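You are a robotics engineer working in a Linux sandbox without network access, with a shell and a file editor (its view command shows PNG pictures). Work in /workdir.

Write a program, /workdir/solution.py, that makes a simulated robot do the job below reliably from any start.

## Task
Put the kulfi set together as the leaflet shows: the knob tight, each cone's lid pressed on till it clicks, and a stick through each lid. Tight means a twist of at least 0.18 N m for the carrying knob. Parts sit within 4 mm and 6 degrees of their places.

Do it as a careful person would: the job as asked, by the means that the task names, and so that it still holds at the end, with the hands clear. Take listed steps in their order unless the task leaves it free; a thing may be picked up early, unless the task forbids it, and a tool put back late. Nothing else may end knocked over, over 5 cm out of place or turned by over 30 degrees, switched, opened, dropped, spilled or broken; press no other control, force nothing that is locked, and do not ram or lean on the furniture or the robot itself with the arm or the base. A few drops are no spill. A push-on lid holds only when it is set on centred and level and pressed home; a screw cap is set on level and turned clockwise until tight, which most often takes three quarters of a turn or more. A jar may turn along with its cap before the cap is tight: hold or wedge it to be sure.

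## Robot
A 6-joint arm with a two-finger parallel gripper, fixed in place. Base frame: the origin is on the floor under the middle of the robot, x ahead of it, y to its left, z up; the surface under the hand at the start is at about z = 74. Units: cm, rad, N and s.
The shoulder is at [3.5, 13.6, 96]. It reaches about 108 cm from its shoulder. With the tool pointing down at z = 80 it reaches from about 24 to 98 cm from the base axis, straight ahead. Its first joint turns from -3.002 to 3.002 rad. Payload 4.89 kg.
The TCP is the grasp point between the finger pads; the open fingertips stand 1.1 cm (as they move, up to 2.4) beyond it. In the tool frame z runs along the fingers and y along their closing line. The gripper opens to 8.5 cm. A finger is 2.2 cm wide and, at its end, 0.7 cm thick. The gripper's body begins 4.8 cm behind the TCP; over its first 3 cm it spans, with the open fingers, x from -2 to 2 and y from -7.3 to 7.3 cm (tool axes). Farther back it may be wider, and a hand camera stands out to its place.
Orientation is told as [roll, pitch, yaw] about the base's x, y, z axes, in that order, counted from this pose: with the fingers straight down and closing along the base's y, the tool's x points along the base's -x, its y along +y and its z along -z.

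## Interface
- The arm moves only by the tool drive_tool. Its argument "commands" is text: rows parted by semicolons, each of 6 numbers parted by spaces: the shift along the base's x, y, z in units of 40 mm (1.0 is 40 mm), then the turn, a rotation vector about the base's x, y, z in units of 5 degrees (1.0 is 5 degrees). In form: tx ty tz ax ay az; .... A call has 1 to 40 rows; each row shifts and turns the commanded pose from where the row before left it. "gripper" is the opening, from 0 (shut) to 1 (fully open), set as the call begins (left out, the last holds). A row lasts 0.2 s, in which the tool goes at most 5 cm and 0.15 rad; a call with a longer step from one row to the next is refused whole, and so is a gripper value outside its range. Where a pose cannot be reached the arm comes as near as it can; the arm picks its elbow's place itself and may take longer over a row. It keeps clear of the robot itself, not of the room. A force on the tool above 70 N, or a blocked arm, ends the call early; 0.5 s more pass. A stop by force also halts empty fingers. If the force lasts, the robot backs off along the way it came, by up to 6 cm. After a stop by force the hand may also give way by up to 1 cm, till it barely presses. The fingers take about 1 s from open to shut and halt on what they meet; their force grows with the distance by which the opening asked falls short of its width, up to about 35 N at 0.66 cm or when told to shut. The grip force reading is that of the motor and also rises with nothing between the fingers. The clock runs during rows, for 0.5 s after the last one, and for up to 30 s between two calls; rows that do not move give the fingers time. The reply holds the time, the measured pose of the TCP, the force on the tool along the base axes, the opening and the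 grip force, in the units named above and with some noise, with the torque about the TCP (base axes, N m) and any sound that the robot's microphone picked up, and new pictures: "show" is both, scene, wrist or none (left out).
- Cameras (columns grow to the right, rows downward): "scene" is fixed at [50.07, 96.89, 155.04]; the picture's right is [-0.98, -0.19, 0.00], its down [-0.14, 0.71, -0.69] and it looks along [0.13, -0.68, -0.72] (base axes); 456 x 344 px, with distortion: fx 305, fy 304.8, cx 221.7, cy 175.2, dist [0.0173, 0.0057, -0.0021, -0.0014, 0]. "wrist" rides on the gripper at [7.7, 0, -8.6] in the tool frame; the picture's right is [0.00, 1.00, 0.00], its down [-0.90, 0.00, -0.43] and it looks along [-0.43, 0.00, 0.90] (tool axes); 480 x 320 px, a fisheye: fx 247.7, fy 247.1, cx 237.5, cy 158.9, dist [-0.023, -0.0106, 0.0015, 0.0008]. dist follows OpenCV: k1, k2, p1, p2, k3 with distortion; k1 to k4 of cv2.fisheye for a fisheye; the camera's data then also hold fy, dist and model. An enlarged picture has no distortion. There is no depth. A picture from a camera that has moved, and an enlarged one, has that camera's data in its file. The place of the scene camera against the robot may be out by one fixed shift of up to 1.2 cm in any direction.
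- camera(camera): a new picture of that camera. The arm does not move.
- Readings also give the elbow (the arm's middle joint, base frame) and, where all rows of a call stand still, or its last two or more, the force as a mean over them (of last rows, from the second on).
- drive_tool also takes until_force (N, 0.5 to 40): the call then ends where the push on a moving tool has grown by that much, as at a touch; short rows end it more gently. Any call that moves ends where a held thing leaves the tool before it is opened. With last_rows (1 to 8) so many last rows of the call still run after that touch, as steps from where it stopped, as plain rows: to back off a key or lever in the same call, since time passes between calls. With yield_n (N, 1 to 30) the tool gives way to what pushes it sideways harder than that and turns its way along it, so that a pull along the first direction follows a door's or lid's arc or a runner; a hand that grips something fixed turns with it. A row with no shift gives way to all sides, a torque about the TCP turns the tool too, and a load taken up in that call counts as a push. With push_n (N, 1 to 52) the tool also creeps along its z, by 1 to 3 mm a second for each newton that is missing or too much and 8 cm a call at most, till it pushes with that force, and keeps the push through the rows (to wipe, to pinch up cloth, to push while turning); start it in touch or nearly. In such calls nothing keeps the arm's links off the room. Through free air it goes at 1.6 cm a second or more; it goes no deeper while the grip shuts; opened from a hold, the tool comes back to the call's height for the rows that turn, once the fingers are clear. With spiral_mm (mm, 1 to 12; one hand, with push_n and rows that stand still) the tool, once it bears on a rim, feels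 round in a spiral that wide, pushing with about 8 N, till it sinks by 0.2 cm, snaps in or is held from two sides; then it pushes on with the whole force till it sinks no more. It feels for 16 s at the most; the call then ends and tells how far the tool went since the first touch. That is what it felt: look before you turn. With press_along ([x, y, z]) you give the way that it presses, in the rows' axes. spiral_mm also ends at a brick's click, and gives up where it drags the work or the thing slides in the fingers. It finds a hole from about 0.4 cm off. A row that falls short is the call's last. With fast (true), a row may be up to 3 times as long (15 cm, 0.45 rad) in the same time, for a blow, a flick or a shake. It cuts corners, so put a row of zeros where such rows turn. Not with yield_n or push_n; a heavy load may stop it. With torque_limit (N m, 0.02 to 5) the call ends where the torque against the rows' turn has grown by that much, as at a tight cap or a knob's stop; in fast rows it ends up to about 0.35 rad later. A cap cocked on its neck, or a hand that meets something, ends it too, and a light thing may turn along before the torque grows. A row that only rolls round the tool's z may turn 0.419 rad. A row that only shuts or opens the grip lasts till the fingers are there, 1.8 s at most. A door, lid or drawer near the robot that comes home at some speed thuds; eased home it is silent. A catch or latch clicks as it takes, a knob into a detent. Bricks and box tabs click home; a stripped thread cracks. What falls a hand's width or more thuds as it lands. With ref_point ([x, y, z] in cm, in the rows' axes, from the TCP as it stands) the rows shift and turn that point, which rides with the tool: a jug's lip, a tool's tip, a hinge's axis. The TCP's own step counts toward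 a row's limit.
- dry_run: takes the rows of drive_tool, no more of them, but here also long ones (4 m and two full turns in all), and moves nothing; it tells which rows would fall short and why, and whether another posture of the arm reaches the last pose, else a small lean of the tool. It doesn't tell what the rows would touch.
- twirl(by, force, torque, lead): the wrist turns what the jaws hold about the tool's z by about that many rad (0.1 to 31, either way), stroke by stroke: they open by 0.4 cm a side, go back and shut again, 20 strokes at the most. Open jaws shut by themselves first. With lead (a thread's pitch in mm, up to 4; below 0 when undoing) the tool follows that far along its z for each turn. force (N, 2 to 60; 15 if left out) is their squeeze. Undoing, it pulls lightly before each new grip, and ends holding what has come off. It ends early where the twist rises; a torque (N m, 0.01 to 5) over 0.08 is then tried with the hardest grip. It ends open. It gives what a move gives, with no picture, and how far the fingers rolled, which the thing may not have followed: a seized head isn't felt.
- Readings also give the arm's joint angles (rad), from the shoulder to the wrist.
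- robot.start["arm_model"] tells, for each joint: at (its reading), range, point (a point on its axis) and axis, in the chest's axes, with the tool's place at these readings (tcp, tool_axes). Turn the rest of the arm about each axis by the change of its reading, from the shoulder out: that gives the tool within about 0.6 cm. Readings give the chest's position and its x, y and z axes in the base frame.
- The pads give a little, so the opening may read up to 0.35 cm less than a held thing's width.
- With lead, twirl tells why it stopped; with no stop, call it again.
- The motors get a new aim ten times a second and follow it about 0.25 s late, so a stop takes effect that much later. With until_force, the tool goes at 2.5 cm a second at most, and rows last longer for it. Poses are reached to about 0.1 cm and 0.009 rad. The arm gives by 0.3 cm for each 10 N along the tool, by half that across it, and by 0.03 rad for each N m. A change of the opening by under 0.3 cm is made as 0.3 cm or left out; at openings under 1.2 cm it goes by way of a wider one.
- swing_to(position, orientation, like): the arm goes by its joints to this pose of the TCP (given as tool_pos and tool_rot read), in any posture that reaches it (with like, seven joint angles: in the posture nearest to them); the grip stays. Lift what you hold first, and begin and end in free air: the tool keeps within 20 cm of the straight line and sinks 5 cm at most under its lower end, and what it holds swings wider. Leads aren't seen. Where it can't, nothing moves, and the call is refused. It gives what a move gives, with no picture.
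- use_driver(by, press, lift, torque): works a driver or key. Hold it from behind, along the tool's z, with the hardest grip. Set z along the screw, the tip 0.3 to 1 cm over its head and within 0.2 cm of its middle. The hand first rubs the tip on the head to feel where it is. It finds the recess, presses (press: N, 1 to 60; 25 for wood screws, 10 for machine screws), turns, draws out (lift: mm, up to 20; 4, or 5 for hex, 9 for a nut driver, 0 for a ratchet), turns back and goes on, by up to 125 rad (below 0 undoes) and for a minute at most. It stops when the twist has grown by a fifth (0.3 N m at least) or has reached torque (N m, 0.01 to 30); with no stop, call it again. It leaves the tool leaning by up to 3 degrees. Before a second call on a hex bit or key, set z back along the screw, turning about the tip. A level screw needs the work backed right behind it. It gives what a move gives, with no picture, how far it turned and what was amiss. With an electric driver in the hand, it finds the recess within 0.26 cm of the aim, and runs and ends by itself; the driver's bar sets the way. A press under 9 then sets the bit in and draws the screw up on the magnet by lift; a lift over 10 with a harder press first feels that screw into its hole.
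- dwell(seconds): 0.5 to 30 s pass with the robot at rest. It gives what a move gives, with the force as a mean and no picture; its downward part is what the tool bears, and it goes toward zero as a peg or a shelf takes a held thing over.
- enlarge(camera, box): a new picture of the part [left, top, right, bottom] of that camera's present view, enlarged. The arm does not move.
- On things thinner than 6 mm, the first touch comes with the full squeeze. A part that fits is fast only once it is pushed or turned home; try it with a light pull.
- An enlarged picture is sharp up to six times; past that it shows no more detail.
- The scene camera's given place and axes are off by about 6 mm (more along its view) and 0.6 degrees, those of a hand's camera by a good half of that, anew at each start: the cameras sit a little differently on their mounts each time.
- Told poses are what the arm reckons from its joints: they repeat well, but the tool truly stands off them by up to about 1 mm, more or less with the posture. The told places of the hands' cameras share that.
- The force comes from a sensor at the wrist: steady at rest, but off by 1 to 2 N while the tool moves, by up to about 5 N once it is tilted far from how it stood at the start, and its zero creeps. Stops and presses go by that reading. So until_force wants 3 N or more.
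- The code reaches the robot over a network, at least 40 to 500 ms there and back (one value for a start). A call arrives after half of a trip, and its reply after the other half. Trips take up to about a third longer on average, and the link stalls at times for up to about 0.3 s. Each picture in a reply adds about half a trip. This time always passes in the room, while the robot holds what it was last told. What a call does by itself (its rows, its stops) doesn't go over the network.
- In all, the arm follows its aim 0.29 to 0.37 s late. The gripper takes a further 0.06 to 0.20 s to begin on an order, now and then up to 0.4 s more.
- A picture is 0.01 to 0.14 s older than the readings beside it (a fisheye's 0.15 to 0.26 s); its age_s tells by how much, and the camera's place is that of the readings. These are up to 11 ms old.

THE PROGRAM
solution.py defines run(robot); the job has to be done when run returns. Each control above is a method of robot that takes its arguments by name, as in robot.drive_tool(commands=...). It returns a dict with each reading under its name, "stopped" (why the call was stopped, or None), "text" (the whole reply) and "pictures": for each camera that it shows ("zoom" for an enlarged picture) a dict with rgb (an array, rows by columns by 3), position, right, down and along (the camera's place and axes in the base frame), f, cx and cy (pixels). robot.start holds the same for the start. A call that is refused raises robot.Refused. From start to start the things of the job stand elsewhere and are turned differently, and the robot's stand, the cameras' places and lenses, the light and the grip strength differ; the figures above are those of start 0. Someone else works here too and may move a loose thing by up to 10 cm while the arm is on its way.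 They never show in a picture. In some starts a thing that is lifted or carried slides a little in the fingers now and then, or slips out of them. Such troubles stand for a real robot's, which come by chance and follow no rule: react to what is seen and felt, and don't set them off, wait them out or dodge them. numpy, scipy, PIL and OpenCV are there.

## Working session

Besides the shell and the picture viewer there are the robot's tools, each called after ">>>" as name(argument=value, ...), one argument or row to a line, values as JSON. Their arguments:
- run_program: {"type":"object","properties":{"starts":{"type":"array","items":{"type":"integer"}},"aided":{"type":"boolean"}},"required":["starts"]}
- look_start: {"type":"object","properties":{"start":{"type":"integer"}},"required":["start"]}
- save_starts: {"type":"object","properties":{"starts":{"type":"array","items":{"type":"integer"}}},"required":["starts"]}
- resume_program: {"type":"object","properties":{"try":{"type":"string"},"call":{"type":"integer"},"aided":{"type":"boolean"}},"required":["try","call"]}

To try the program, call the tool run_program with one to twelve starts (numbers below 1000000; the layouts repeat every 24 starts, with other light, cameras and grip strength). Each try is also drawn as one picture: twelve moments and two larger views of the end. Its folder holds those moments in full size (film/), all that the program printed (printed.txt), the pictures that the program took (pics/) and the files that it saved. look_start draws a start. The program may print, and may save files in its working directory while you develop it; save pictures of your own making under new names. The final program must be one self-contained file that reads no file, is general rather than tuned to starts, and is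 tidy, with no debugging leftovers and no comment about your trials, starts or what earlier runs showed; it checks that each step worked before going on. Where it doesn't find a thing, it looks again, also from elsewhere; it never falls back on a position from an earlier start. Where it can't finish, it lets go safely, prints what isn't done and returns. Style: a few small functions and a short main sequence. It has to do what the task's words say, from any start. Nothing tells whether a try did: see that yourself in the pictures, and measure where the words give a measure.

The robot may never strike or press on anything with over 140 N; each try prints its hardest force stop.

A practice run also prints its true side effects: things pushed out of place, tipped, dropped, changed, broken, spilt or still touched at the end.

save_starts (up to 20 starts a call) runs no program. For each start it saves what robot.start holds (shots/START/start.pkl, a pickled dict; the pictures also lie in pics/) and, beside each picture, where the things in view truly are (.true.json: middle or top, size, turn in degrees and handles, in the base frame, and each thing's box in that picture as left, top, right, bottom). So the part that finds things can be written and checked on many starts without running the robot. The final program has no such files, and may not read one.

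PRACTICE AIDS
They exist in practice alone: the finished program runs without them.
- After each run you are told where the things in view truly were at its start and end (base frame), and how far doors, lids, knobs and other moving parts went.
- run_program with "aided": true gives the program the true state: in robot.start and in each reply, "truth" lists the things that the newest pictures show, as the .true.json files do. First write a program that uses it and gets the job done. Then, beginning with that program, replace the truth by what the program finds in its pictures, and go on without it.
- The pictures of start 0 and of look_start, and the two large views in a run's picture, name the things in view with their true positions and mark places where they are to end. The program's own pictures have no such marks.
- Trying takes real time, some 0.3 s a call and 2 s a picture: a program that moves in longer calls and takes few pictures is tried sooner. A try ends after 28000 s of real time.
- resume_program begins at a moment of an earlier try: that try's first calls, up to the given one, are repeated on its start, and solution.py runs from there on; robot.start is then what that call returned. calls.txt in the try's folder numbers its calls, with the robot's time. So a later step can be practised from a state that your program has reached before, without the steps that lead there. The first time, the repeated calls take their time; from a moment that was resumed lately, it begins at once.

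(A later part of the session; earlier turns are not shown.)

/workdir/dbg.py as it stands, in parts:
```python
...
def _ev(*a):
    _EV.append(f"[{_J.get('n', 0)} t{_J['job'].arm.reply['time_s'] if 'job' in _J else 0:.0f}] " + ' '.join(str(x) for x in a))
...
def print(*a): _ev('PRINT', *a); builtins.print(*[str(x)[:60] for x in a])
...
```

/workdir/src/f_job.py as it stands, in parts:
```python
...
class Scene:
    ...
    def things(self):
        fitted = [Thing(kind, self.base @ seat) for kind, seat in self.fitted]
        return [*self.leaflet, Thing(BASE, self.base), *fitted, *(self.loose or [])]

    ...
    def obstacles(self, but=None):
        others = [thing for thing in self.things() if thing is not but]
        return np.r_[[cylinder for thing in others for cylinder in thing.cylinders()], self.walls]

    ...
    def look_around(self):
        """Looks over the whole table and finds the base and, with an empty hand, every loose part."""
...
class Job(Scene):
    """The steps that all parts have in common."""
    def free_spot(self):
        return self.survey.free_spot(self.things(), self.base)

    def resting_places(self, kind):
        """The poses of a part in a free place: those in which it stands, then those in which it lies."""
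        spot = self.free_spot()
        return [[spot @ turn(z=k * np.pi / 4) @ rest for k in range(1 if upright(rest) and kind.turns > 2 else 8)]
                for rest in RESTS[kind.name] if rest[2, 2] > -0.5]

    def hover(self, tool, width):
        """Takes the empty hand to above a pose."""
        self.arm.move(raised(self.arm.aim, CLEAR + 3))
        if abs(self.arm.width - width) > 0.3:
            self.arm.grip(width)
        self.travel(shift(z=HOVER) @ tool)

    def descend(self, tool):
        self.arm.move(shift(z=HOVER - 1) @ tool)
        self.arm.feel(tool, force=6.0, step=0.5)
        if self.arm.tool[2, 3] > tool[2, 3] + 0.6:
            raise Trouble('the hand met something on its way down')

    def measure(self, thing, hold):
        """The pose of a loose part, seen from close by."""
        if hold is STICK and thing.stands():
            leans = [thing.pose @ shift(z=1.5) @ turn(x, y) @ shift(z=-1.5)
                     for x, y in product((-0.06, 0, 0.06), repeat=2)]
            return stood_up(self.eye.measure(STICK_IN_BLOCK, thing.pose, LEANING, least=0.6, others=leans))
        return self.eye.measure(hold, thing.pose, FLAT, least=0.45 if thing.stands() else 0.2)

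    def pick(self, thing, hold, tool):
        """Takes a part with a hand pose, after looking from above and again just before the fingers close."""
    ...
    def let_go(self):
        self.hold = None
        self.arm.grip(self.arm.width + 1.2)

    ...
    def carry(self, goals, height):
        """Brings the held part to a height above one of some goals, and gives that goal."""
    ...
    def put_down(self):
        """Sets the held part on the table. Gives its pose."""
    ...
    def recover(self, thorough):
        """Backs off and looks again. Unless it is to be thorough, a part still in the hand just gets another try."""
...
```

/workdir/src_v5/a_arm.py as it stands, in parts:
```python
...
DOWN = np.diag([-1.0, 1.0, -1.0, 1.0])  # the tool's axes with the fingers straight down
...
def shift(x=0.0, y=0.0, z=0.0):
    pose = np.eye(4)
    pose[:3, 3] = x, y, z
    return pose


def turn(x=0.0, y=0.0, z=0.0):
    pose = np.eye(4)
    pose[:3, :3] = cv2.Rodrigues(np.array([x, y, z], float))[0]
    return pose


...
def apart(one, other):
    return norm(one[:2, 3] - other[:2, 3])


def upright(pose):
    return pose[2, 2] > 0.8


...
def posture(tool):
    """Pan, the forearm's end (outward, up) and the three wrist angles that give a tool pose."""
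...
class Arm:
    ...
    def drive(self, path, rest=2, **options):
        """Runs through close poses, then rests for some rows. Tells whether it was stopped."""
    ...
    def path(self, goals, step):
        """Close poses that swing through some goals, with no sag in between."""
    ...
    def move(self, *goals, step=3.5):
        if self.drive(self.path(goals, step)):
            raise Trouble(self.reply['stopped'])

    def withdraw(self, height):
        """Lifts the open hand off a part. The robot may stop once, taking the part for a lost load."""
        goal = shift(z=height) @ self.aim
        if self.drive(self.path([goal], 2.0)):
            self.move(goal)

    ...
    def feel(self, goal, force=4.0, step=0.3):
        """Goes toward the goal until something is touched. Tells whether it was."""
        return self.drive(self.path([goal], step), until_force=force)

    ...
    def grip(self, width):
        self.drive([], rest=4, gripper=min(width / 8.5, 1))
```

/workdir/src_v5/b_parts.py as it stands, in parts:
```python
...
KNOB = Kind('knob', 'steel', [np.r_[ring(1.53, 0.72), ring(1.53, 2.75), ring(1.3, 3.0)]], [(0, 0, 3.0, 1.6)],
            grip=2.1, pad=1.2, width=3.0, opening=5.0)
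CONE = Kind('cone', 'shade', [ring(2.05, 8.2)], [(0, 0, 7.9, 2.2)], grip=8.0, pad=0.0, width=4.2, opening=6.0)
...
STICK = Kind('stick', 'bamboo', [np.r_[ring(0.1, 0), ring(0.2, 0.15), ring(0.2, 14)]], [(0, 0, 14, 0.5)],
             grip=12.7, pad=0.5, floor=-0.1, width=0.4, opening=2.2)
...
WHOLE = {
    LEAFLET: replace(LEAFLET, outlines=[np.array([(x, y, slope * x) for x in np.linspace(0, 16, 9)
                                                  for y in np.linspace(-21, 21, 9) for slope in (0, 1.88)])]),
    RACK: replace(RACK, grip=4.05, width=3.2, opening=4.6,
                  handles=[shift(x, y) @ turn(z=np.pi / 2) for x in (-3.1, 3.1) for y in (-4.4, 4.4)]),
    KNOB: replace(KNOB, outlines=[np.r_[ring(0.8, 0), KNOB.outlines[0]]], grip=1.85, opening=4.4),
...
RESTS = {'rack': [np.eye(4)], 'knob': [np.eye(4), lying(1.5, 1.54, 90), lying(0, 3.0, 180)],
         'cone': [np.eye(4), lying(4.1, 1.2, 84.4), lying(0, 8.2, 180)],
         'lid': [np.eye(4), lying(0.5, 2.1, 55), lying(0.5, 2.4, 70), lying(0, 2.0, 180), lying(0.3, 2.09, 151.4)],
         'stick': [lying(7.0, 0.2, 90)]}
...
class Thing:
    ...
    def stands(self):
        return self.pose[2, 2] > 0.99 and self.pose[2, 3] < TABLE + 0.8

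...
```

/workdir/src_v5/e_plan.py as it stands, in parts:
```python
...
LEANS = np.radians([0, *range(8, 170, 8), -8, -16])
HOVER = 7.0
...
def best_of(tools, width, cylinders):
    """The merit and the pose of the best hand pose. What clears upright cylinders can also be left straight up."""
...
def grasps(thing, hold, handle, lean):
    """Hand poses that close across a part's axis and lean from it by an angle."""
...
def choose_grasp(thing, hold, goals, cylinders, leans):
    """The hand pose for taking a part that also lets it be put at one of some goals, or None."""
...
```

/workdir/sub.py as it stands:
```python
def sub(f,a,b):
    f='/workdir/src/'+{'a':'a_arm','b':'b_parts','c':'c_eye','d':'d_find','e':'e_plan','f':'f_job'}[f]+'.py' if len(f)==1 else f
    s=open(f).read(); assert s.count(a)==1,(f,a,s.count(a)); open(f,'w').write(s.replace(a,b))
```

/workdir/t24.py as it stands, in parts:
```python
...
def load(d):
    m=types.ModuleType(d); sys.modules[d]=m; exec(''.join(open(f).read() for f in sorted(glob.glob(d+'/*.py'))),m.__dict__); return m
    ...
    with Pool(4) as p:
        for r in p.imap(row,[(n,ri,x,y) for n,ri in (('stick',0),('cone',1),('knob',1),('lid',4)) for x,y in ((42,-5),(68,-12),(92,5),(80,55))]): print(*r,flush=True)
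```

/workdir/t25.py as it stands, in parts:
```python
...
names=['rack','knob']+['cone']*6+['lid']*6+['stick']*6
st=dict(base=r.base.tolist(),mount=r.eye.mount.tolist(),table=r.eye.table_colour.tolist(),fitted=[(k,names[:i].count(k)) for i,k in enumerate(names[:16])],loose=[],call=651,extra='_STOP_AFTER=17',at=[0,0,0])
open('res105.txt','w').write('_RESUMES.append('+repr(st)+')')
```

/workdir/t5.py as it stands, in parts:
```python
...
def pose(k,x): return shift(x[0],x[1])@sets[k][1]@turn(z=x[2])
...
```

```bash
cd /workdir && python3 - <<'E'
import pickle,numpy as np
L=pickle.load(open('/workdir/runs/045_start105/log.pkl','rb'))
for c in L['calls']:
    if 726<=c[0]<=734 or 792<=c[0]<=799 or 852<=c[0]<=857: print(c[0],c[1],c[2],c[3]['tool_pos'],np.degrees(c[3]['tool_rot']).round(1),c[3]['ft_force'],c[3]['width'],(c[3]['stopped'] or '')[:50])
E
echo; grep -h -A5 -E "pick (WHOLE\[)?STICK\]? [-0-9.,]*,74.[0-3] " runs/03[3-6]_*/events.txt | grep -E "pick|width|PRINT|touch" | cut -c1-120 | head -50
```

```text
726 drive_tool {'gripper': 0.25882352941176473} [75.98, 34.55, 99.05] [ -0.2   0.  118.9] [1.7, 1.9, 0.7] 2.21 
727 drive_tool {} [75.1, 43.31, 83.3] [ 0.1  2.  14.6] [2.1, 2.2, 0.9] 2.21 
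729 drive_tool {} [75.16, 43.39, 82.31] [ 0.1  2.  14.6] [2.0, 1.9, 1.8] 2.16 
730 drive_tool {'until_force': 6.0} [75.19, 43.39, 76.37] [ 0.   2.  14.6] [1.9, 1.5, 3.3] 2.21 
732 drive_tool {'gripper': 0.0} [75.17, 43.38, 76.38] [ 0.   1.9 14.6] [0.6, 1.4, 4.0] 0.36 
733 drive_tool {} [75.11, 43.33, 80.22] [ 0.   1.9 14.6] [1.5, 0.9, 0.3] 0.0 stopped in row 4: the held thing left the tool; th
734 drive_tool {} [75.12, 43.33, 80.21] [ 0.   1.9 14.6] [1.8, 1.2, 0.1] 0.0 
792 drive_tool {'gripper': 0.25882352941176473} [76.48, 36.22, 99.02] [-2.000e-01 -1.000e-01  1.198e+02] [1.8, 1.8, -0.2] 2.23 
793 drive_tool {} [74.87, 44.62, 83.4] [ 0.4 -1.8 14.6] [1.9, 2.1, 0.2] 2.23 
795 drive_tool {} [74.77, 44.54, 82.42] [-0.1 -2.1 14.7] [2.1, 1.2, 0.8] 2.23 
796 drive_tool {'until_force': 6.0} [74.81, 44.59, 76.39] [-0.1 -2.1 14.7] [1.1, 1.7, 1.1] 2.23 
798 drive_tool {'gripper': 0.0} [74.86, 44.58, 76.71] [-0.1 -2.1 14.7] [2.3, 1.8, 1.3] 0.0 stopped in row 2: the held thing left the tool; th
799 drive_tool {'gripper': 0.1411764705882353} [74.85, 44.59, 76.66] [-0.1 -2.1 14.7] [1.8, 2.2, 0.0] 1.2 
853 drive_tool {} [74.93, 44.32, 82.36] [-0.1 -1.9 15.4] [1.0, 2.0, 1.0] 2.16 
854 drive_tool {'until_force': 6.0} [74.9, 44.3, 76.42] [-0.1 -1.9 15.4] [1.6, 1.9, 1.3] 2.16 
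856 drive_tool {'gripper': 0.0} [74.9, 44.32, 76.68] [-0.1 -1.9 15.4] [0.8, 1.9, 5.3] 0.0 
857 drive_tool {'gripper': 0.1411764705882353} [74.91, 44.32, 76.72] [-0.1 -1.9 15.4] [1.5, 1.8, 0.0] 1.2 

[570 t1338] pick WHOLE[STICK] 64.6,7.1,74.2 tilt 6 spin 0.7 room 1.6
[576 t1351] touch 69.99,11.46,76.50 -0,-1,0 2.16  
[579 t1358] width 0.36
[636 t1489] pick STICK 75.8,16.6,74.2 tilt 42 spin -2.5 room 1.6
[646 t1515] width 0.36
[651 t1528] touch 54.47,46.44,87.04 1,-1,2 0.36  
[655 t1568] pick STICK 54.1,12.0,74.2 tilt 50 spin 0.8 room 0.6
[664 t1592] PRINT stick: stopped in row 5: the held thing left the tool; the commanded pose is now the measured one
[713 t1711] pick STICK 54.1,12.0,74.2 tilt 50 spin 0.8 room 0.6
[722 t1735] width 0.36
[727 t1751] touch 63.44,-4.62,86.97 0,-0,2 0.36  
[577 t1450] pick WHOLE[STICK] 56.7,17.7,74.2 tilt 6 spin -1.3 room 1.5
[586 t1475] PRINT stick: stopped in row 3: the held thing left the tool; the commanded pose is now the measured one
[634 t1597] pick WHOLE[STICK] 56.9,17.8,74.2 tilt 2 spin -1.3 room 2.5
[643 t1622] width 0.36
[648 t1632] touch 59.65,-7.63,76.46 0,0,0 0.36  
[765 t1926] pick STICK 68.6,-16.6,74.2 tilt 42 spin 2.7 room 3.3
[774 t1950] width 0.36
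[778 t1963] touch 46.45,17.64,86.99 0,1,-0 0.36  
[949 t2413] pick STICK 36.9,16.2,74.2 tilt 34 spin 0.0 room 2.4
[958 t2437] width 0.36
[963 t2451] touch 46.70,4.96,86.91 0,1,-2 0.36  
[564 t1394] pick STICK 83.2,18.5,74.2 tilt 42 spin -1.6 room 3.3
[573 t1420] width 0.36
[578 t1435] touch 56.14,27.34,86.75 -4,-2,2 0.36  
[534 t1224] pick STICK 68.6,27.6,74.2 tilt 26 spin 0.8 room 0.9
[543 t1244] width 0.36
[548 t1257] touch 40.43,21.71,86.95 -0,-4,0 0.36  
```

```bash
cd /workdir && cat > stk.txt <<'E'
def _run(robot):
    job=Job(robot); arm=job.arm
    thing=[t for t in job.loose if t.kind is STICK and not t.stands()][0]; job.loose.remove(thing)
    if thing.pose[0,2]<0: thing.pose=thing.pose@shift(z=14)@turn(y=np.pi)
    hold=WHOLE[STICK]
    for rep in range(2):
      for lean in (90,80,66,48,106,116):
        for press in (None,0.0,0.2):
          try:
            tool=best_of(grasps(thing,hold,np.eye(4),np.radians(lean)),2.2,job.obstacles())[1]
            if tool is None: _ev('TRIAL none',lean); break
            off=inv(thing.pose)@tool
            if press is None: job.hover(tool,2.2)
            else: arm.grip(2.2); arm.move(shift(z=HOVER)@tool)
            thing.pose=job.measure(thing,hold); tool=thing.pose@off; job.descend(tool)
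            if press is not None:
                arm.feel(shift(z=-0.6)@tool,force=4,step=0.15); arm.move(shift(z=-press)@arm.aim)
            z0,f0=arm.tool[2,3],arm.force[2]; arm.grip(0); w1,z1,f1=arm.width,arm.tool[2,3],arm.force[2]; at=arm.tool
            arm.drive(arm.path([shift(z=4)@tool],1.5)); arm.drive([],rest=5); w2=arm.width
            _ev('TRIAL',lean,press,f'z {z0-tool[2,3]:.2f} f {f0:.1f} -> dz {z1-z0:.2f} f {f1:.1f} w {w1} lifted {w2}')
            if w2>0.2: arm.move(shift(z=0.05)@at,step=1.5)
            arm.grip(2.2); arm.withdraw(4)
          except Trouble as t: _ev('TRIAL trouble',t); arm.grip(2.2); arm.withdraw(4)
E
python3 mk.py "$(cat res105.txt)" "$(cat stk.txt)"
```

```text
(no output)
```

>>> resume_program(
  try="044_start105",
  call=651,
)

```text
start 105: the program ran to its end; ended at 2460 s after 370 calls; force stops 0; side effects: none; picture: runs/046_start105/film.png
truly, at the start (base frame, cm): carrier base middle [81.9, 23.1, 79.1], turned 180.0 degrees; cone rack middle [52.7, 39.0, 77.9], turned 16.0 degrees; kulfi cone middle [64.4, 9.6, 78.1], turned -167.0 degrees; bamboo stick middle [85.6, 44.2, 81.5], turned -77.0 degrees; kulfi cone middle [55.7, 6.7, 78.1], turned -135.0 degrees; bamboo stick middle [86.5, 40.3, 81.5], turned -77.0 degrees; kulfi cone middle [81.9, -30.2, 78.1], turned 37.0 degrees; bamboo stick middle [87.4, 36.4, 81.5], turned -77.0 degrees; kulfi cone middle [63.2, -7.3, 78.1], turned 176.0 degrees; bamboo stick middle [89.2, 45.5, 81.5], turned -77.0 degrees; kulfi cone middle [74.1, 9.0, 78.1], turned -132.0 degrees; bamboo stick middle [90.2, 41.2, 81.5], turned -77.0 degrees; kulfi cone middle [95.9, -10.8, 78.1], turned -90.0 degrees; bamboo stick middle [91.0, 37.7,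 81.5], turned -77.0 degrees; carrying knob middle [62.0, 60.3, 75.5], turned -77.0 degrees; cone lid middle [82.8, -5.9, 75.0], turned -32.0 degrees
truly, at the end (base frame, cm): carrier base middle [73.8, 26.3, 79.1], turned 169.0 degrees; cone rack middle [73.8, 26.3, 78.9], turned -11.0 degrees; kulfi cone middle [80.9, 29.3, 79.1], turned -149.0 degrees; bamboo stick middle [74.8, 44.1, 74.2], turned 102.0 degrees; kulfi cone middle [74.7, 30.6, 79.1], turned -57.0 degrees; kulfi cone middle [79.2, 20.8, 79.1], turned 69.0 degrees; bamboo stick middle [74.7, 30.6, 82.4], turned -49.0 degrees; bamboo stick middle [89.2, 45.5, 81.5], turned -77.0 degrees; kulfi cone middle [68.7, 31.8, 79.1], turned -131.0 degrees; bamboo stick middle [90.2, 41.2, 81.5], turned -77.0 degrees; bamboo stick middle [91.0, 37.7, 81.5], turned -77.0 degrees; carrying knob middle [73.8, 26.3, 84.4], turned -110.0 degrees; cone lid middle [79.2, 20.8, 83.4], turned 4.0 degrees; cone lid middle [80.9, 29.3, 83.4], turned -60.0 degrees; cone lid middle [68.7, 31.8, 83.4], turned 103.0 degrees; cone lid middle [74.7, 30.6, 83.4], turned 32.0 degrees
```

```bash
cd /workdir; grep -E "TRIAL|Trace|Error" runs/046_start105/events.txt | cut -c1-120
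```

```text
[733 t1893] TRIAL 90 None z 0.04 f 1.2 -> dz 0.01 f 2.0 w 0.36 lifted 0.36
[746 t1918] TRIAL 90 0.0 z 0.03 f 1.3 -> dz 0.01 f 1.4 w 0.36 lifted 0.36
[759 t1942] TRIAL 90 0.2 z 0.04 f 4.5 -> dz 0.00 f 5.3 w 0.36 lifted 0.36
[770 t1966] TRIAL 80 None z 0.02 f 2.0 -> dz 0.01 f 1.7 w 0.36 lifted 0.36
[783 t1990] TRIAL 80 0.0 z 0.01 f 1.7 -> dz 0.01 f 1.5 w 0.36 lifted 0.36
[796 t2015] TRIAL 80 0.2 z 0.03 f 5.1 -> dz 0.00 f 5.6 w 0.36 lifted 0.36
[799 t2021] TRIAL none 66
[799 t2021] TRIAL none 48
[807 t2039] TRIAL 106 None z 0.04 f 0.9 -> dz 0.00 f 0.5 w 0.36 lifted 0.36
[820 t2064] TRIAL 106 0.0 z 0.05 f 1.3 -> dz 0.01 f 1.6 w 0.36 lifted 0.36
[833 t2088] TRIAL 106 0.2 z -0.00 f 4.3 -> dz 0.01 f 4.9 w 0.36 lifted 0.36
[844 t2112] TRIAL 116 None z 0.02 f 1.8 -> dz 0.00 f 0.3 w 0.36 lifted 0.36
[857 t2136] TRIAL 116 0.0 z 0.04 f 0.6 -> dz 0.01 f 0.6 w 0.36 lifted 0.36
[870 t2161] TRIAL 116 0.2 z 0.03 f 3.6 -> dz 0.01 f 4.6 w 0.36 lifted 0.36
[881 t2185] TRIAL 90 None z 0.06 f 2.6 -> dz 0.00 f 0.8 w 0.36 lifted 0.36
[894 t2210] TRIAL 90 0.0 z 0.05 f 0.8 -> dz 0.02 f 0.5 w 0.36 lifted 0.36
[907 t2235] TRIAL 90 0.2 z 0.03 f 4.3 -> dz 0.01 f 3.5 w 0.36 lifted 0.36
[918 t2258] TRIAL 80 None z 0.03 f 0.3 -> dz 0.01 f 0.6 w 0.36 lifted 0.36
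[931 t2283] TRIAL 80 0.0 z 0.04 f 1.1 -> dz 0.01 f 2.0 w 0.36 lifted 0.36
[944 t2307] TRIAL 80 0.2 z 0.01 f 5.2 -> dz 0.00 f 6.1 w 0.36 lifted 0.36
[947 t2313] TRIAL none 66
[947 t2313] TRIAL none 48
[955 t2332] TRIAL 106 None z 0.06 f 0.3 -> dz 0.01 f 0.5 w 0.36 lifted 0.36
[968 t2356] TRIAL 106 0.0 z 0.05 f 1.3 -> dz 0.01 f 1.4 w 0.36 lifted 0.36
[981 t2381] TRIAL 106 0.2 z 0.03 f 4.4 -> dz 0.01 f 4.8 w 0.36 lifted 0.36
[992 t2404] TRIAL 116 None z 0.04 f 1.3 -> dz 0.00 f 1.0 w 0.36 lifted 0.36
[1005 t2429] TRIAL 116 0.0 z 0.03 f 1.1 -> dz 0.00 f 1.0 w 0.36 lifted 0.36
[1018 t2454] TRIAL 116 0.2 z 0.02 f 3.4 -> dz 0.01 f 4.5 w 0.36 lifted 0.36
```

```bash
cd /workdir && head -3 runs/045_start105/calls.txt; wc -l runs/045_start105/calls.txt; awk '$2>2205 && $2<2230' runs/045_start105/calls.txt; sed -i 's/for lean in (90,80,66,48,106,116):/for lean in (88,90,80,106,116,92):/' stk.txt; python3 mk.py "$(cat res105.txt)" "$(cat stk.txt)"
```

```text
1 1.4 s drive_tool
2 3.1 s drive_tool
3 4.7 s drive_tool
1312 runs/045_start105/calls.txt
854 2208.0 s drive_tool
855 2208.4 s enlarge
856 2211.1 s drive_tool
857 2213.7 s drive_tool
858 2215.2 s drive_tool
859 2217.0 s drive_tool
860 2219.3 s drive_tool
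861 2222.1 s drive_tool
```

>>> resume_program(
  try="045_start105",
  call=859,
)

```text
start 105: the program ran to its end; ended at 3272 s after 509 calls; force stops 1, the hardest at 70 N; side effects: none; picture: runs/047_start105/film.png
truly, at the start (base frame, cm): carrier base middle [81.9, 23.1, 79.1], turned 180.0 degrees; cone rack middle [52.7, 39.0, 77.9], turned 16.0 degrees; kulfi cone middle [64.4, 9.6, 78.1], turned -167.0 degrees; bamboo stick middle [85.6, 44.2, 81.5], turned -77.0 degrees; kulfi cone middle [55.7, 6.7, 78.1], turned -135.0 degrees; bamboo stick middle [86.5, 40.3, 81.5], turned -77.0 degrees; kulfi cone middle [81.9, -30.2, 78.1], turned 37.0 degrees; bamboo stick middle [87.4, 36.4, 81.5], turned -77.0 degrees; kulfi cone middle [63.2, -7.3, 78.1], turned 176.0 degrees; bamboo stick middle [89.2, 45.5, 81.5], turned -77.0 degrees; kulfi cone middle [74.1, 9.0, 78.1], turned -132.0 degrees; bamboo stick middle [90.2, 41.2, 81.5], turned -77.0 degrees; kulfi cone middle [95.9, -10.8, 78.1], turned -90.0 degrees; bamboo stick middle [91.0, 37.7, 81.5], turned -77.0 degrees; carrying knob middle [62.0, 60.3, 75.5], turned -77.0 degrees; cone lid middle [82.8, -5.9, 75.0], turned -32.0 degrees
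truly, at the end (base frame, cm): carrier base middle [73.8, 26.3, 79.1], turned 169.0 degrees; cone rack middle [73.8, 26.3, 78.9], turned -11.0 degrees; kulfi cone middle [80.9, 29.3, 79.1], turned -149.0 degrees; bamboo stick middle [74.0, 47.9, 74.2], turned -76.0 degrees; kulfi cone middle [74.7, 30.6, 79.1], turned -57.0 degrees; kulfi cone middle [79.2, 20.8, 79.1], turned 69.0 degrees; bamboo stick middle [74.7, 30.6, 82.4], turned -49.0 degrees; kulfi cone middle [73.0, 21.9, 79.1], turned -94.0 degrees; kulfi cone middle [68.7, 31.8, 79.1], turned -131.0 degrees; bamboo stick middle [90.2, 41.2, 81.5], turned -77.0 degrees; kulfi cone middle [67.0, 23.3, 79.1], turned -79.0 degrees; carrying knob middle [73.8, 26.3, 84.4], turned -110.0 degrees; cone lid middle [79.2, 20.8, 83.4], turned 4.0 degrees; cone lid middle [73.0, 21.9, 83.4], turned -131.0 degrees; cone lid middle [80.9, 29.3, 83.4], turned -60.0 degrees; cone lid middle [68.7, 31.8, 83.4], turned 103.0 degrees
```

```bash
cd /workdir; grep -E "TRIAL|Trace|Error" runs/047_start105/events.txt | cut -c1-120
```

```text
[734 t2438] TRIAL 88 None z 0.03 f 1.4 -> dz 0.29 f 6.3 w 0.0 lifted 0.0
[746 t2460] TRIAL 88 0.0 z 0.03 f 1.4 -> dz 0.33 f 5.0 w 0.0 lifted 0.0
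[758 t2482] TRIAL 88 0.2 z 0.05 f 4.6 -> dz 0.00 f 6.3 w 0.36 lifted 0.0
[768 t2502] TRIAL 90 None z 0.04 f 1.5 -> dz 0.01 f 1.7 w 0.36 lifted 0.36
[781 t2527] TRIAL 90 0.0 z 0.03 f 1.2 -> dz 0.01 f 2.3 w 0.36 lifted 0.36
[794 t2552] TRIAL 90 0.2 z 0.04 f 4.7 -> dz 0.00 f 5.3 w 0.36 lifted 0.36
[805 t2575] TRIAL 80 None z 0.03 f 1.7 -> dz 0.01 f 1.6 w 0.36 lifted 0.0
[817 t2598] TRIAL 80 0.0 z 0.03 f -0.1 -> dz 0.01 f 0.3 w 0.36 lifted 0.36
[830 t2623] TRIAL 80 0.2 z 0.04 f 4.7 -> dz 0.00 f 5.8 w 0.36 lifted 0.36
[841 t2647] TRIAL 106 None z 0.04 f 1.6 -> dz 0.00 f 0.6 w 0.36 lifted 0.36
[854 t2671] TRIAL 106 0.0 z 0.02 f 0.3 -> dz 0.01 f 0.4 w 0.36 lifted 0.36
[867 t2696] TRIAL 106 0.2 z 0.04 f 4.6 -> dz 0.01 f 5.0 w 0.36 lifted 0.36
[878 t2720] TRIAL 116 None z 0.03 f 1.3 -> dz 0.01 f 0.9 w 0.36 lifted 0.36
[891 t2744] TRIAL 116 0.0 z 0.04 f 0.8 -> dz 0.01 f 0.6 w 0.36 lifted 0.36
[904 t2769] TRIAL 116 0.2 z 0.03 f 4.3 -> dz 0.00 f 4.4 w 0.36 lifted 0.36
[915 t2793] TRIAL 92 None z 0.06 f 0.1 -> dz 0.27 f 6.6 w 0.0 lifted 0.0
[927 t2816] TRIAL 92 0.0 z 0.02 f 1.1 -> dz 0.33 f 1.6 w 0.0 lifted 0.0
[939 t2838] TRIAL 92 0.2 z 0.02 f 4.4 -> dz 0.01 f 3.7 w 0.36 lifted 0.36
[950 t2861] TRIAL 88 None z 0.05 f 2.0 -> dz 0.27 f 6.6 w 0.0 lifted 0.0
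[962 t2884] TRIAL 88 0.0 z 0.06 f 1.7 -> dz 0.01 f 1.5 w 0.36 lifted 0.36
[975 t2908] TRIAL 88 0.2 z 0.03 f 3.8 -> dz 0.02 f 5.7 w 0.36 lifted 0.0
[985 t2928] TRIAL 90 None z 0.04 f 1.9 -> dz 0.00 f 1.3 w 0.36 lifted 0.36
[998 t2953] TRIAL 90 0.0 z 0.03 f 1.2 -> dz 0.01 f 1.2 w 0.36 lifted 0.36
[1011 t2978] TRIAL 90 0.2 z 0.02 f 5.1 -> dz 0.01 f 5.1 w 0.36 lifted 0.36
[1022 t3001] TRIAL 80 None z 0.08 f 1.4 -> dz 0.00 f 0.9 w 0.36 lifted 0.36
[1035 t3026] TRIAL 80 0.0 z 0.03 f 1.4 -> dz 0.01 f 2.0 w 0.36 lifted 0.36
[1048 t3050] TRIAL 80 0.2 z 0.03 f 5.4 -> dz 0.00 f 5.5 w 0.36 lifted 0.36
[1059 t3074] TRIAL 106 None z 0.03 f 3.5 -> dz 0.02 f 1.4 w 0.36 lifted 0.36
[1072 t3099] TRIAL 106 0.0 z 0.02 f 1.4 -> dz 0.02 f 1.3 w 0.36 lifted 0.36
[1085 t3124] TRIAL 106 0.2 z 0.02 f 4.6 -> dz 0.01 f 4.8 w 0.36 lifted 0.36
[1096 t3147] TRIAL 116 None z 0.04 f 1.3 -> dz 0.01 f 1.3 w 0.36 lifted 0.36
[1109 t3172] TRIAL 116 0.0 z 0.04 f 0.8 -> dz 0.02 f 1.3 w 0.36 lifted 0.36
[1122 t3197] TRIAL 116 0.2 z 0.02 f 4.4 -> dz 0.01 f 4.0 w 0.36 lifted 0.36
[1133 t3221] TRIAL 92 None z 0.02 f 1.1 -> dz 0.01 f 0.9 w 0.36 lifted 0.36
[1146 t3245] TRIAL 92 0.0 z 0.03 f 1.8 -> dz 0.33 f 2.3 w 0.0 lifted 0.0
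[1158 t3268] TRIAL 92 0.2 z 0.04 f 4.9 -> dz 0.01 f 5.1 w 0.36 lifted 0.0
```

```bash
cd /workdir; grep -n -E "STOP" runs/047_start105/events.txt | cut -c1-170 | head -20; head -12 runs/047_start105/events.txt | cut -c1-150; python3 - <<'E'
import pickle,numpy as np
L=pickle.load(open('/workdir/runs/047_start105/log.pkl','rb'))
for i,c in enumerate(L['calls']):
    if c[3]['stopped'] and 'left the tool' not in c[3]['stopped'] and 'as was asked' not in c[3]['stopped'] or np.linalg.norm(c[3]['ft_force'])>12:
        for d in L['calls'][max(i-2,0):i+2]: print(d[0],d[1],d[2],d[3]['tool_pos'],d[3]['ft_force'],d[3]['width'],(d[3]['stopped'] or '')[:200])
E
```

```text
8:[733 t2434] STOP 75.02,44.23,79.82 1,2,2 0.0  row 3: the held thing left the tool; the commanded pos
12:[744 t2454] STOP 75.02,44.35,76.71 2,2,5 0.0  row 2: the force on the tool passed its limit at 70 N 
16:[757 t2478] STOP 74.87,44.59,80.31 1,2,0 0.0  row 4: the held thing left the tool; the commanded pos
27:[804 t2571] STOP 74.49,46.27,80.52 2,2,1 0.0  row 5: the held thing left the tool; the commanded pos
52:[914 t2790] STOP 74.36,47.03,79.45 2,2,0 0.0  row 3: the held thing left the tool; the commanded pos
56:[925 t2809] STOP 74.27,47.14,76.70 2,2,2 0.0  row 3: the held thing left the tool; the commanded pos
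62:[949 t2858] STOP 74.28,47.18,80.06 1,2,1 0.0  row 3: the held thing left the tool; the commanded pos
69:[974 t2904] STOP 74.22,47.22,80.24 2,2,1 0.0  row 4: the held thing left the tool; the commanded pos
107:[1144 t3239] STOP 74.14,47.16,76.71 2,2,2 0.0  row 3: the held thing left the tool; the commanded pos
111:[1157 t3265] STOP 74.13,47.12,80.12 2,2,1 0.0  row 4: the held thing left the tool; the commanded pos
[693 t2322] HUNT 0 stick 89.2,45.3,81.5 q=0.92 89.2,45.3,74.5 axis -0.01,0.03,1.00
[701 t2345] HUNT 1 stick 90.9,37.4,81.5 q=0.86 91.0,37.5,74.5 axis -0.01,0.03,1.00
[709 t2368] HUNT 2 stick 89.9,41.1,81.5 q=0.87 90.1,41.4,74.5 axis 0.01,-0.03,1.00
[717 t2392] HUNT 3 stick 86.4,41.6,76.0 q=0.19 85.9,36.7,74.2 axis -0.23,0.97,0.00
[725 t2414] HUNT 4 stick 72.0,43.6,74.3 q=0.98 81.7,46.1,74.2 axis -0.96,-0.27,0.00
[725 t2414] SURVEY b(88,41) s(89,45) s(91,38) s(90,41) s*(82,46)
[729 t2426] #0 measure stick q=0.93 68.20,42.38,74.20 d -0.02,0.01,-0.00 -0,-0,0
[733 t2434] STOP 75.02,44.23,79.82 1,2,2 0.0  row 3: the held thing left the tool; the commanded pos
[734 t2438] TRIAL 88 None z 0.03 f 1.4 -> dz 0.29 f 6.3 w 0.0 lifted 0.0
[739 t2445] #1 measure stick q=0.93 68.20,42.44,74.20 d -0.01,0.01,-0.00 -0,-0,0
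[742 t2451] touch 74.98,44.30,76.37 2,2,2 2.21  
[744 t2454] STOP 75.02,44.35,76.71 2,2,5 0.0  row 2: the force on the tool passed its limit at 70 N 
742 drive_tool {'until_force': 4} [74.98, 44.3, 76.37] [2.2, 1.5, 1.6] 2.21 stopped in row 3: the force on the tool changed by as much as was asked; the commanded pose now lies on the row's line, as far along as the tool got
743 drive_tool {} [74.98, 44.3, 76.38] [2.4, 1.3, 1.4] 2.21 
744 drive_tool {'gripper': 0.0} [75.02, 44.35, 76.71] [1.5, 1.5, 5.0] 0.0 stopped in row 2: the force on the tool passed its limit at 70 N (the readings are from after the stop); the commanded pose is now the measured one
745 drive_tool {} [74.89, 44.25, 80.07] [1.1, 1.5, 0.6] 0.0 
```

```bash
cd /workdir && python3 - <<'E'
from sub import sub
sub('e','''        if upright(thing.pose) or abs(tool[2, 1]) < 0.14 + 0.04 * hold.width:
''','''        level = abs(tool[2, 1]) < 0.14 + 0.04 * hold.width
        rides_over = hold.width < 1 and abs(tool[2, 0]) < 0.26  # a thin part needs the corners of leaning fingers
        if upright(thing.pose) or level and not rides_over:
''')
E
sed -n '/^def grasps/,/^def setting/p' src/e_plan.py; sed -i "s/for n,ri in (('stick',0),('cone',1),('knob',1),('lid',4)) for x,y in ((42,-5),(68,-12),(92,5),(80,55))/for n,ri in (('stick',0),) for x,y in ((34,10),(42,-5),(68,-12),(92,5),(80,55),(68,38),(84,22),(98,-15))/" t24.py; OMP_NUM_THREADS=1 python3 t24.py; python3 mk.py "$(cat res105.txt | sed 's/_STOP_AFTER=17/_STOP_AFTER=18/')"
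```

```text
def grasps(thing, hold, handle, lean):
    """Hand poses that close across a part's axis and lean from it by an angle."""
    floor = thing.lowest() + hold.floor
    tips = [(x, y * hold.width, fingertip(hold.width)) for x in (-1.1, 1.1) for y in (-0.6, 0.6)]
    for pose in alike(hold, thing.pose):
        tool = pose @ shift(z=hold.grip) @ handle @ turn(y=-lean) @ DOWN @ shift(z=-hold.pad)
        level = abs(tool[2, 1]) < 0.14 + 0.04 * hold.width
        rides_over = hold.width < 1 and abs(tool[2, 0]) < 0.26  # a thin part needs the corners of leaning fingers
        if upright(thing.pose) or level and not rides_over:
            yield shift(z=max(floor - moved(tool, tips)[:, 2].min(), 0)) @ tool


def setting_down(hold, held, goals, cylinders):
('stick', 0, 34, 10) ['DDDDDDDDDll..lllllDDDDDD', 'DDDDDDDDDDDDDDDDDDDDDDDD'] 0.2
('stick', 0, 42, -5) ['DDDDDDDDll.llllDDDDDDDDD', 'DDDDDDDDDDDDDDDDDDDDDDDD'] 0.2
('stick', 0, 68, -12) ['DDDDDDDDDD..DDDDDDDDDDDD', 'DDDDDDDDDDDDDDDDDDDDDDDD'] 0.1
('stick', 0, 92, 5) ['llllllDDDDl..DDDDDDlllll', 'lDDDDDDDDDlllDDDDDDDDDll'] 0.3
('stick', 0, 80, 55) ['llllllll.DDDDD.llDDD.lll', 'DDlllDDD.DDDDDlllDDD.DDD'] 0.2
('stick', 0, 68, 38) ['DDDDDDDDDDDDD..lllllllDD', 'DDDDDDDDDDDDDDDDDDDDDDDD'] 0.2
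('stick', 0, 84, 22) ['lllllDDDDlll..lllDDDDDll', 'lllllDDDDDlllllllDDDDDll'] 0.3
('stick', 0, 98, -15) ['lllll..DDDl.DDDDD..lllll', 'DDDDD..DDDllDDDDD..DDDll'] 0.2
```

>>> resume_program(
  try="044_start105",
  call=651,
)

```text
start 105: the program ran to its end; ended at 2193 s after 193 calls; force stops 0; side effects: none; picture: runs/048_start105/film.png
truly, at the start (base frame, cm): carrier base middle [81.9, 23.1, 79.1], turned 180.0 degrees; cone rack middle [52.7, 39.0, 77.9], turned 16.0 degrees; kulfi cone middle [64.4, 9.6, 78.1], turned -167.0 degrees; bamboo stick middle [85.6, 44.2, 81.5], turned -77.0 degrees; kulfi cone middle [55.7, 6.7, 78.1], turned -135.0 degrees; bamboo stick middle [86.5, 40.3, 81.5], turned -77.0 degrees; kulfi cone middle [81.9, -30.2, 78.1], turned 37.0 degrees; bamboo stick middle [87.4, 36.4, 81.5], turned -77.0 degrees; kulfi cone middle [63.2, -7.3, 78.1], turned 176.0 degrees; bamboo stick middle [89.2, 45.5, 81.5], turned -77.0 degrees; kulfi cone middle [74.1, 9.0, 78.1], turned -132.0 degrees; bamboo stick middle [90.2, 41.2, 81.5], turned -77.0 degrees; kulfi cone middle [95.9, -10.8, 78.1], turned -90.0 degrees; bamboo stick middle [91.0, 37.7, 81.5], turned -77.0 degrees; carrying knob middle [62.0, 60.3, 75.5], turned -77.0 degrees; cone lid middle [82.8, -5.9, 75.0], turned -32.0 degrees
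truly, at the end (base frame, cm): carrier base middle [73.8, 26.3, 79.1], turned 169.0 degrees; cone rack middle [73.8, 26.3, 78.9], turned -11.0 degrees; kulfi cone middle [80.9, 29.3, 79.1], turned -149.0 degrees; bamboo stick middle [80.9, 29.3, 82.4], turned -109.0 degrees; kulfi cone middle [74.7, 30.6, 79.1], turned -57.0 degrees; bamboo stick middle [72.9, 21.8, 82.4], turned 162.0 degrees; kulfi cone middle [79.2, 20.8, 79.1], turned 69.0 degrees; bamboo stick middle [74.7, 30.6, 82.4], turned -49.0 degrees; kulfi cone middle [73.0, 21.9, 79.1], turned -94.0 degrees; bamboo stick middle [89.2, 45.5, 81.5], turned -77.0 degrees; kulfi cone middle [68.6, 31.8, 79.1], turned -130.0 degrees; bamboo stick middle [90.2, 41.2, 81.5], turned -77.0 degrees; kulfi cone middle [67.0, 23.3, 79.1], turned -79.0 degrees; bamboo stick middle [68.7, 31.7, 82.4], turned -139.0 degrees; carrying knob middle [73.8, 26.3, 84.4], turned -110.0 degrees; cone lid middle [79.2, 20.8, 83.4], turned 4.0 degrees
```

```bash
cd /workdir; grep -E "drag|HUNT.*q=0.[5-9]|FITTED|PRINT|STOP|pick|width|Trace|Error" runs/048_start105/events.txt | cut -c1-130
```

```text
[692 t1773] HUNT 0 stick 89.1,45.2,81.5 q=0.93 89.2,45.3,74.5 axis -0.02,0.03,1.00
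[700 t1796] HUNT 1 stick 90.9,37.3,81.5 q=0.86 91.0,37.5,74.5 axis -0.01,0.03,1.00
[708 t1818] HUNT 2 stick 90.0,41.0,81.5 q=0.87 90.1,41.5,74.5 axis 0.01,-0.04,1.00
[724 t1864] pick WHOLE[STICK] 81.9,45.1,74.2 tilt 18 spin -0.1 room 3.7
[733 t1888] width 0.36
[794 t2047] HUNT 7 stick 64.8,3.6,74.3 q=0.99 72.6,3.6,74.2 axis -1.00,0.00,0.00
[794 t2047] pick STICK 58.6,3.7,74.2 tilt 42 spin 0.1 room 3.3
[803 t2071] width 0.36
[820 t2133] FITTED 17
[820 t2133] pick STICK 90.9,37.4,74.5 tilt 16 spin 1.1 room 1.5
[829 t2154] width 0.36
[844 t2192] FITTED 18
```

```bash
cd /workdir && rm -rf src_v6 && cp -r src src_v6; grep -m1 SURVEY runs/035_start93/events.txt | cut -c1-60; grep -m1 SURVEY runs/035_start100/events.txt | cut -c1-60; cat > rev.txt <<'E'
def _run(robot):
    job=Job(robot)
    for kind in (CONE,KNOB):
      try:
        thing=min((t for t in job.loose if t.kind is kind and t.stands()),key=lambda t:-min(apart(t.pose,o.pose) for o in job.things() if o is not t))
        hold=WHOLE[kind]; spot=job.free_spot(); goals=[spot@turn(z=posture(spot@DOWN)[0]+np.pi)@RESTS[kind.name][1]]
        tool=choose_grasp(thing,hold,goals,job.obstacles(thing),np.r_[LEANS,-LEANS])
        job.pick(thing,hold,tool); job.carry(goals,0.2); job.let_go(); job.arm.withdraw(7); job.look_around()
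        thing=[t for t in job.loose if t.kind is kind and not t.stands()][0]
        tool=next(t for goals in job.resting_places(kind) for t in [choose_grasp(thing,hold,goals,job.obstacles(thing),-LEANS)] if t is not None)
        _ev('PRINT reversed'); job.pick(thing,hold,tool); job.put_down()
      except Exception as t: print('harness',repr(t))
      job.recover(True); print(kind.name,[int(t.stands()) for t in job.loose if t.kind is kind])
E
a=$(grep -m1 SURVEY runs/035_start93/events.txt | sed 's/^\[\([0-9]*\).*/\1/'); b=$(grep -m1 SURVEY runs/035_start100/events.txt | sed 's/^\[\([0-9]*\).*/\1/'); echo $a $b; python3 mk.py 035_start93:$a 035_start100:$b "$(cat rev.txt)"
```

```text
[36 t73] SURVEY r(52,74) l(47,5) l(52,19) l(54,-10) l(74,13)
[36 t78] SURVEY r(58,50) l(44,5) l(58,14) l(91,-1) l(64,5) l
36 36
```

>>> resume_program(
  try="035_start93",
  call=36,
)

```text
start 93: the program ran to its end; ended at 683 s after 253 calls; force stops 0; side effects: none; picture: runs/049_start93/film.png
truly, at the start (base frame, cm): carrier base middle [64.1, 38.6, 79.1], turned 78.0 degrees; cone rack middle [51.8, 74.5, 77.9], turned 19.0 degrees; kulfi cone middle [59.3, 20.6, 78.1], turned -15.0 degrees; bamboo stick middle [85.9, 57.1, 81.5], turned -115.0 degrees; kulfi cone middle [80.8, 25.9, 78.1], turned -1.0 degrees; bamboo stick middle [84.2, 53.5, 81.5], turned -115.0 degrees; kulfi cone middle [68.3, -17.0, 78.1], turned 64.0 degrees; bamboo stick middle [82.5, 49.9, 81.5], turned -115.0 degrees; kulfi cone middle [81.6, 14.3, 78.1], turned 7.0 degrees; bamboo stick middle [89.5, 55.9, 81.5], turned -115.0 degrees; kulfi cone middle [81.8, 34.1, 78.1], turned -86.0 degrees; bamboo stick middle [87.6, 51.9, 81.5], turned -115.0 degrees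; kulfi cone middle [93.2, -8.1, 78.1], turned -41.0 degrees; bamboo stick middle [86.1, 48.6, 81.5], turned -115.0 degrees; carrying knob middle [49.8, 31.4, 75.5], turned 58.0 degrees; cone lid middle [51.6, 19.4, 75.0], turned -169.0 degrees
truly, at the end (base frame, cm): carrier base middle [64.1, 38.6, 79.1], turned 78.0 degrees; cone rack middle [51.8, 74.5, 77.9], turned 19.0 degrees; kulfi cone middle [59.3, 20.6, 78.1], turned -15.0 degrees; bamboo stick middle [85.9, 57.1, 81.5], turned -115.0 degrees; kulfi cone middle [80.8, 25.9, 78.1], turned -1.0 degrees; bamboo stick middle [84.2, 53.5, 81.5], turned -115.0 degrees; kulfi cone middle [41.1, -19.5, 78.1], turned 75.0 degrees; bamboo stick middle [82.5, 49.9, 81.5], turned -115.0 degrees; kulfi cone middle [81.6, 14.3, 78.1], turned 7.0 degrees; bamboo stick middle [89.5, 55.9, 81.5], turned -115.0 degrees; kulfi cone middle [81.8, 34.1, 78.1], turned -86.0 degrees; bamboo stick middle [87.6, 51.9, 81.5], turned -115.0 degrees; kulfi cone middle [93.2, -8.1, 78.1], turned -41.0 degrees; bamboo stick middle [86.1, 48.6, 81.5], turned -115.0 degrees; carrying knob middle [40.2, 33.0, 75.5], turned 64.0 degrees; cone lid middle [51.6, 19.4, 75.0], turned -169.0 degrees
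cone [1, 1, 1, 1, 1, 1]
knob [1]
```

>>> resume_program(
  try="035_start100",
  call=36,
)

```text
start 100: the program ran to its end; ended at 732 s after 252 calls; force stops 0; side effects: none; picture: runs/050_start100/film.png
truly, at the start (base frame, cm): carrier base middle [82.2, 28.3, 79.1], turned -97.0 degrees; cone rack middle [57.6, 49.9, 77.9], turned 36.0 degrees; kulfi cone middle [66.9, 15.2, 78.1], turned -92.0 degrees; bamboo stick middle [85.4, 53.7, 81.5], turned -111.0 degrees; kulfi cone middle [54.6, -9.8, 78.1], turned 106.0 degrees; bamboo stick middle [84.0, 50.0, 81.5], turned -111.0 degrees; kulfi cone middle [83.6, -16.3, 78.1], turned -170.0 degrees; bamboo stick middle [82.6, 46.3, 81.5], turned -111.0 degrees; kulfi cone middle [76.3, 4.1, 78.1], turned 179.0 degrees; bamboo stick middle [89.1, 52.8, 81.5], turned -111.0 degrees; kulfi cone middle [72.3, -3.7, 78.1], turned 116.0 degrees; bamboo stick middle [87.5, 48.7, 81.5], turned -111.0 degrees; kulfi cone middle [72.4, -12.1, 78.1], turned -48.0 degrees; bamboo stick middle [86.3, 45.3, 81.5], turned -111.0 degrees; carrying knob middle [65.6, 69.6, 75.5], turned -146.0 degrees; cone lid middle [44.2, 5.4, 75.0], turned 65.0 degrees
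truly, at the end (base frame, cm): carrier base middle [82.2, 28.3, 79.1], turned -97.0 degrees; cone rack middle [57.6, 49.9, 77.9], turned 36.0 degrees; kulfi cone middle [66.9, 15.2, 78.1], turned -92.0 degrees; bamboo stick middle [85.4, 53.7, 81.5], turned -111.0 degrees; kulfi cone middle [55.6, -9.5, 78.1], turned 122.0 degrees; bamboo stick middle [84.0, 50.0, 81.5], turned -111.0 degrees; kulfi cone middle [83.6, -16.3, 78.1], turned -170.0 degrees; bamboo stick middle [82.6, 46.3, 81.5], turned -111.0 degrees; kulfi cone middle [76.3, 4.1, 78.1], turned 179.0 degrees; bamboo stick middle [89.1, 52.8, 81.5], turned -111.0 degrees; kulfi cone middle [72.3, -3.7, 78.1], turned 116.0 degrees; bamboo stick middle [87.5, 48.7, 81.5], turned -111.0 degrees; kulfi cone middle [72.4, -12.1, 78.1], turned -48.0 degrees; bamboo stick middle [86.3, 45.3, 81.5], turned -111.0 degrees; carrying knob middle [41.3, -17.1, 75.5], turned -140.0 degrees; cone lid middle [44.2, 5.4, 75.0], turned 65.0 degrees
cone [1, 1, 1, 1, 1, 1]
knob [1]
```

```bash
cd /workdir; cat src/*.py > solution.py; for r in runs/049_* runs/050_*; do grep -E "drag|HUNT.*q=0.[5-9]|FITTED|PRINT|STOP|pick|width|lowered|Trace|Error" $r/events.txt | cut -c1-130; echo; done
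```

```text
[70 t141] pick WHOLE[CONE] 68.1,-17.1,74.0 tilt 48 spin 0.2 room 3.9
[79 t166] width 4.2
[122 t277] HUNT 0 cone 39.6,45.6,76.0 q=0.79 44.4,49.3,75.2 axis -0.77,-0.63,0.10
[122 t277] PRINT reversed
[122 t277] pick WHOLE[CONE] 44.4,49.3,75.2 tilt 36 spin -0.0 room 3.1
[131 t298] width 4.08
[137 t318] lowered table 0.41 off -0.10,0.01
[179 t413] HUNT 1 cone 40.9,-19.6,78.1 q=0.99 41.1,-19.6,74.0 axis 0.00,0.00,1.00
[179 t413] PRINT cone [1, 1, 1, 1, 1, 1]
[179 t413] pick WHOLE[KNOB] 49.9,31.0,74.0 tilt 48 spin -0.2 room 1.6
[189 t442] width 3.08
[232 t549] HUNT 2 knob 41.8,46.2,75.5 q=0.90 43.0,47.1,75.5 axis -0.76,-0.65,0.00
[232 t549] PRINT reversed
[232 t549] pick WHOLE[KNOB] 43.0,47.1,75.5 tilt 42 spin 0.0 room 1.9
[241 t570] width 3.08
[246 t584] lowered table 0.08 off -0.03,-0.03
[289 t683] HUNT 3 knob 40.2,32.7,75.5 q=0.95 40.2,32.9,74.0 axis 0.00,0.00,1.00
[289 t683] PRINT knob [1]

[69 t152] pick WHOLE[CONE] 54.5,-10.0,74.0 tilt 48 spin -0.0 room 3.4
[78 t179] width 4.08
[121 t297] HUNT 0 cone 40.0,24.0,76.0 q=0.76 46.1,24.6,75.2 axis -0.99,-0.12,0.10
[121 t297] PRINT reversed
[121 t297] pick WHOLE[CONE] 46.1,24.6,75.2 tilt 46 spin -0.1 room 1.7
[130 t322] width 4.08
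[136 t343] lowered table 0.44 off -0.05,-0.06
[178 t443] PRINT cone [1, 1, 1, 1, 1, 1]
[178 t443] pick WHOLE[KNOB] 66.1,70.2,74.0 tilt 48 spin -1.5 room 3.1
[188 t472] width 3.07
[231 t586] HUNT 2 knob 42.9,21.9,75.5 q=0.92 44.2,22.3,75.5 axis -0.97,-0.25,0.00
[231 t586] PRINT reversed
[231 t586] pick WHOLE[KNOB] 44.2,22.3,75.5 tilt 44 spin 0.1 room 2.2
[240 t610] width 3.07
[246 t630] lowered table -0.00 off -0.04,0.03
[288 t732] PRINT knob [1]
```

```bash
cd /workdir && cat src/*.py > solution.py && cmp <(cat src_v6/*.py) solution.py && awk 'length>120' solution.py | wc -l && grep -n -i -E "debug|pickle|open\(|_ev\(|truth|start ?[0-9]" solution.py
```

```text
0
```

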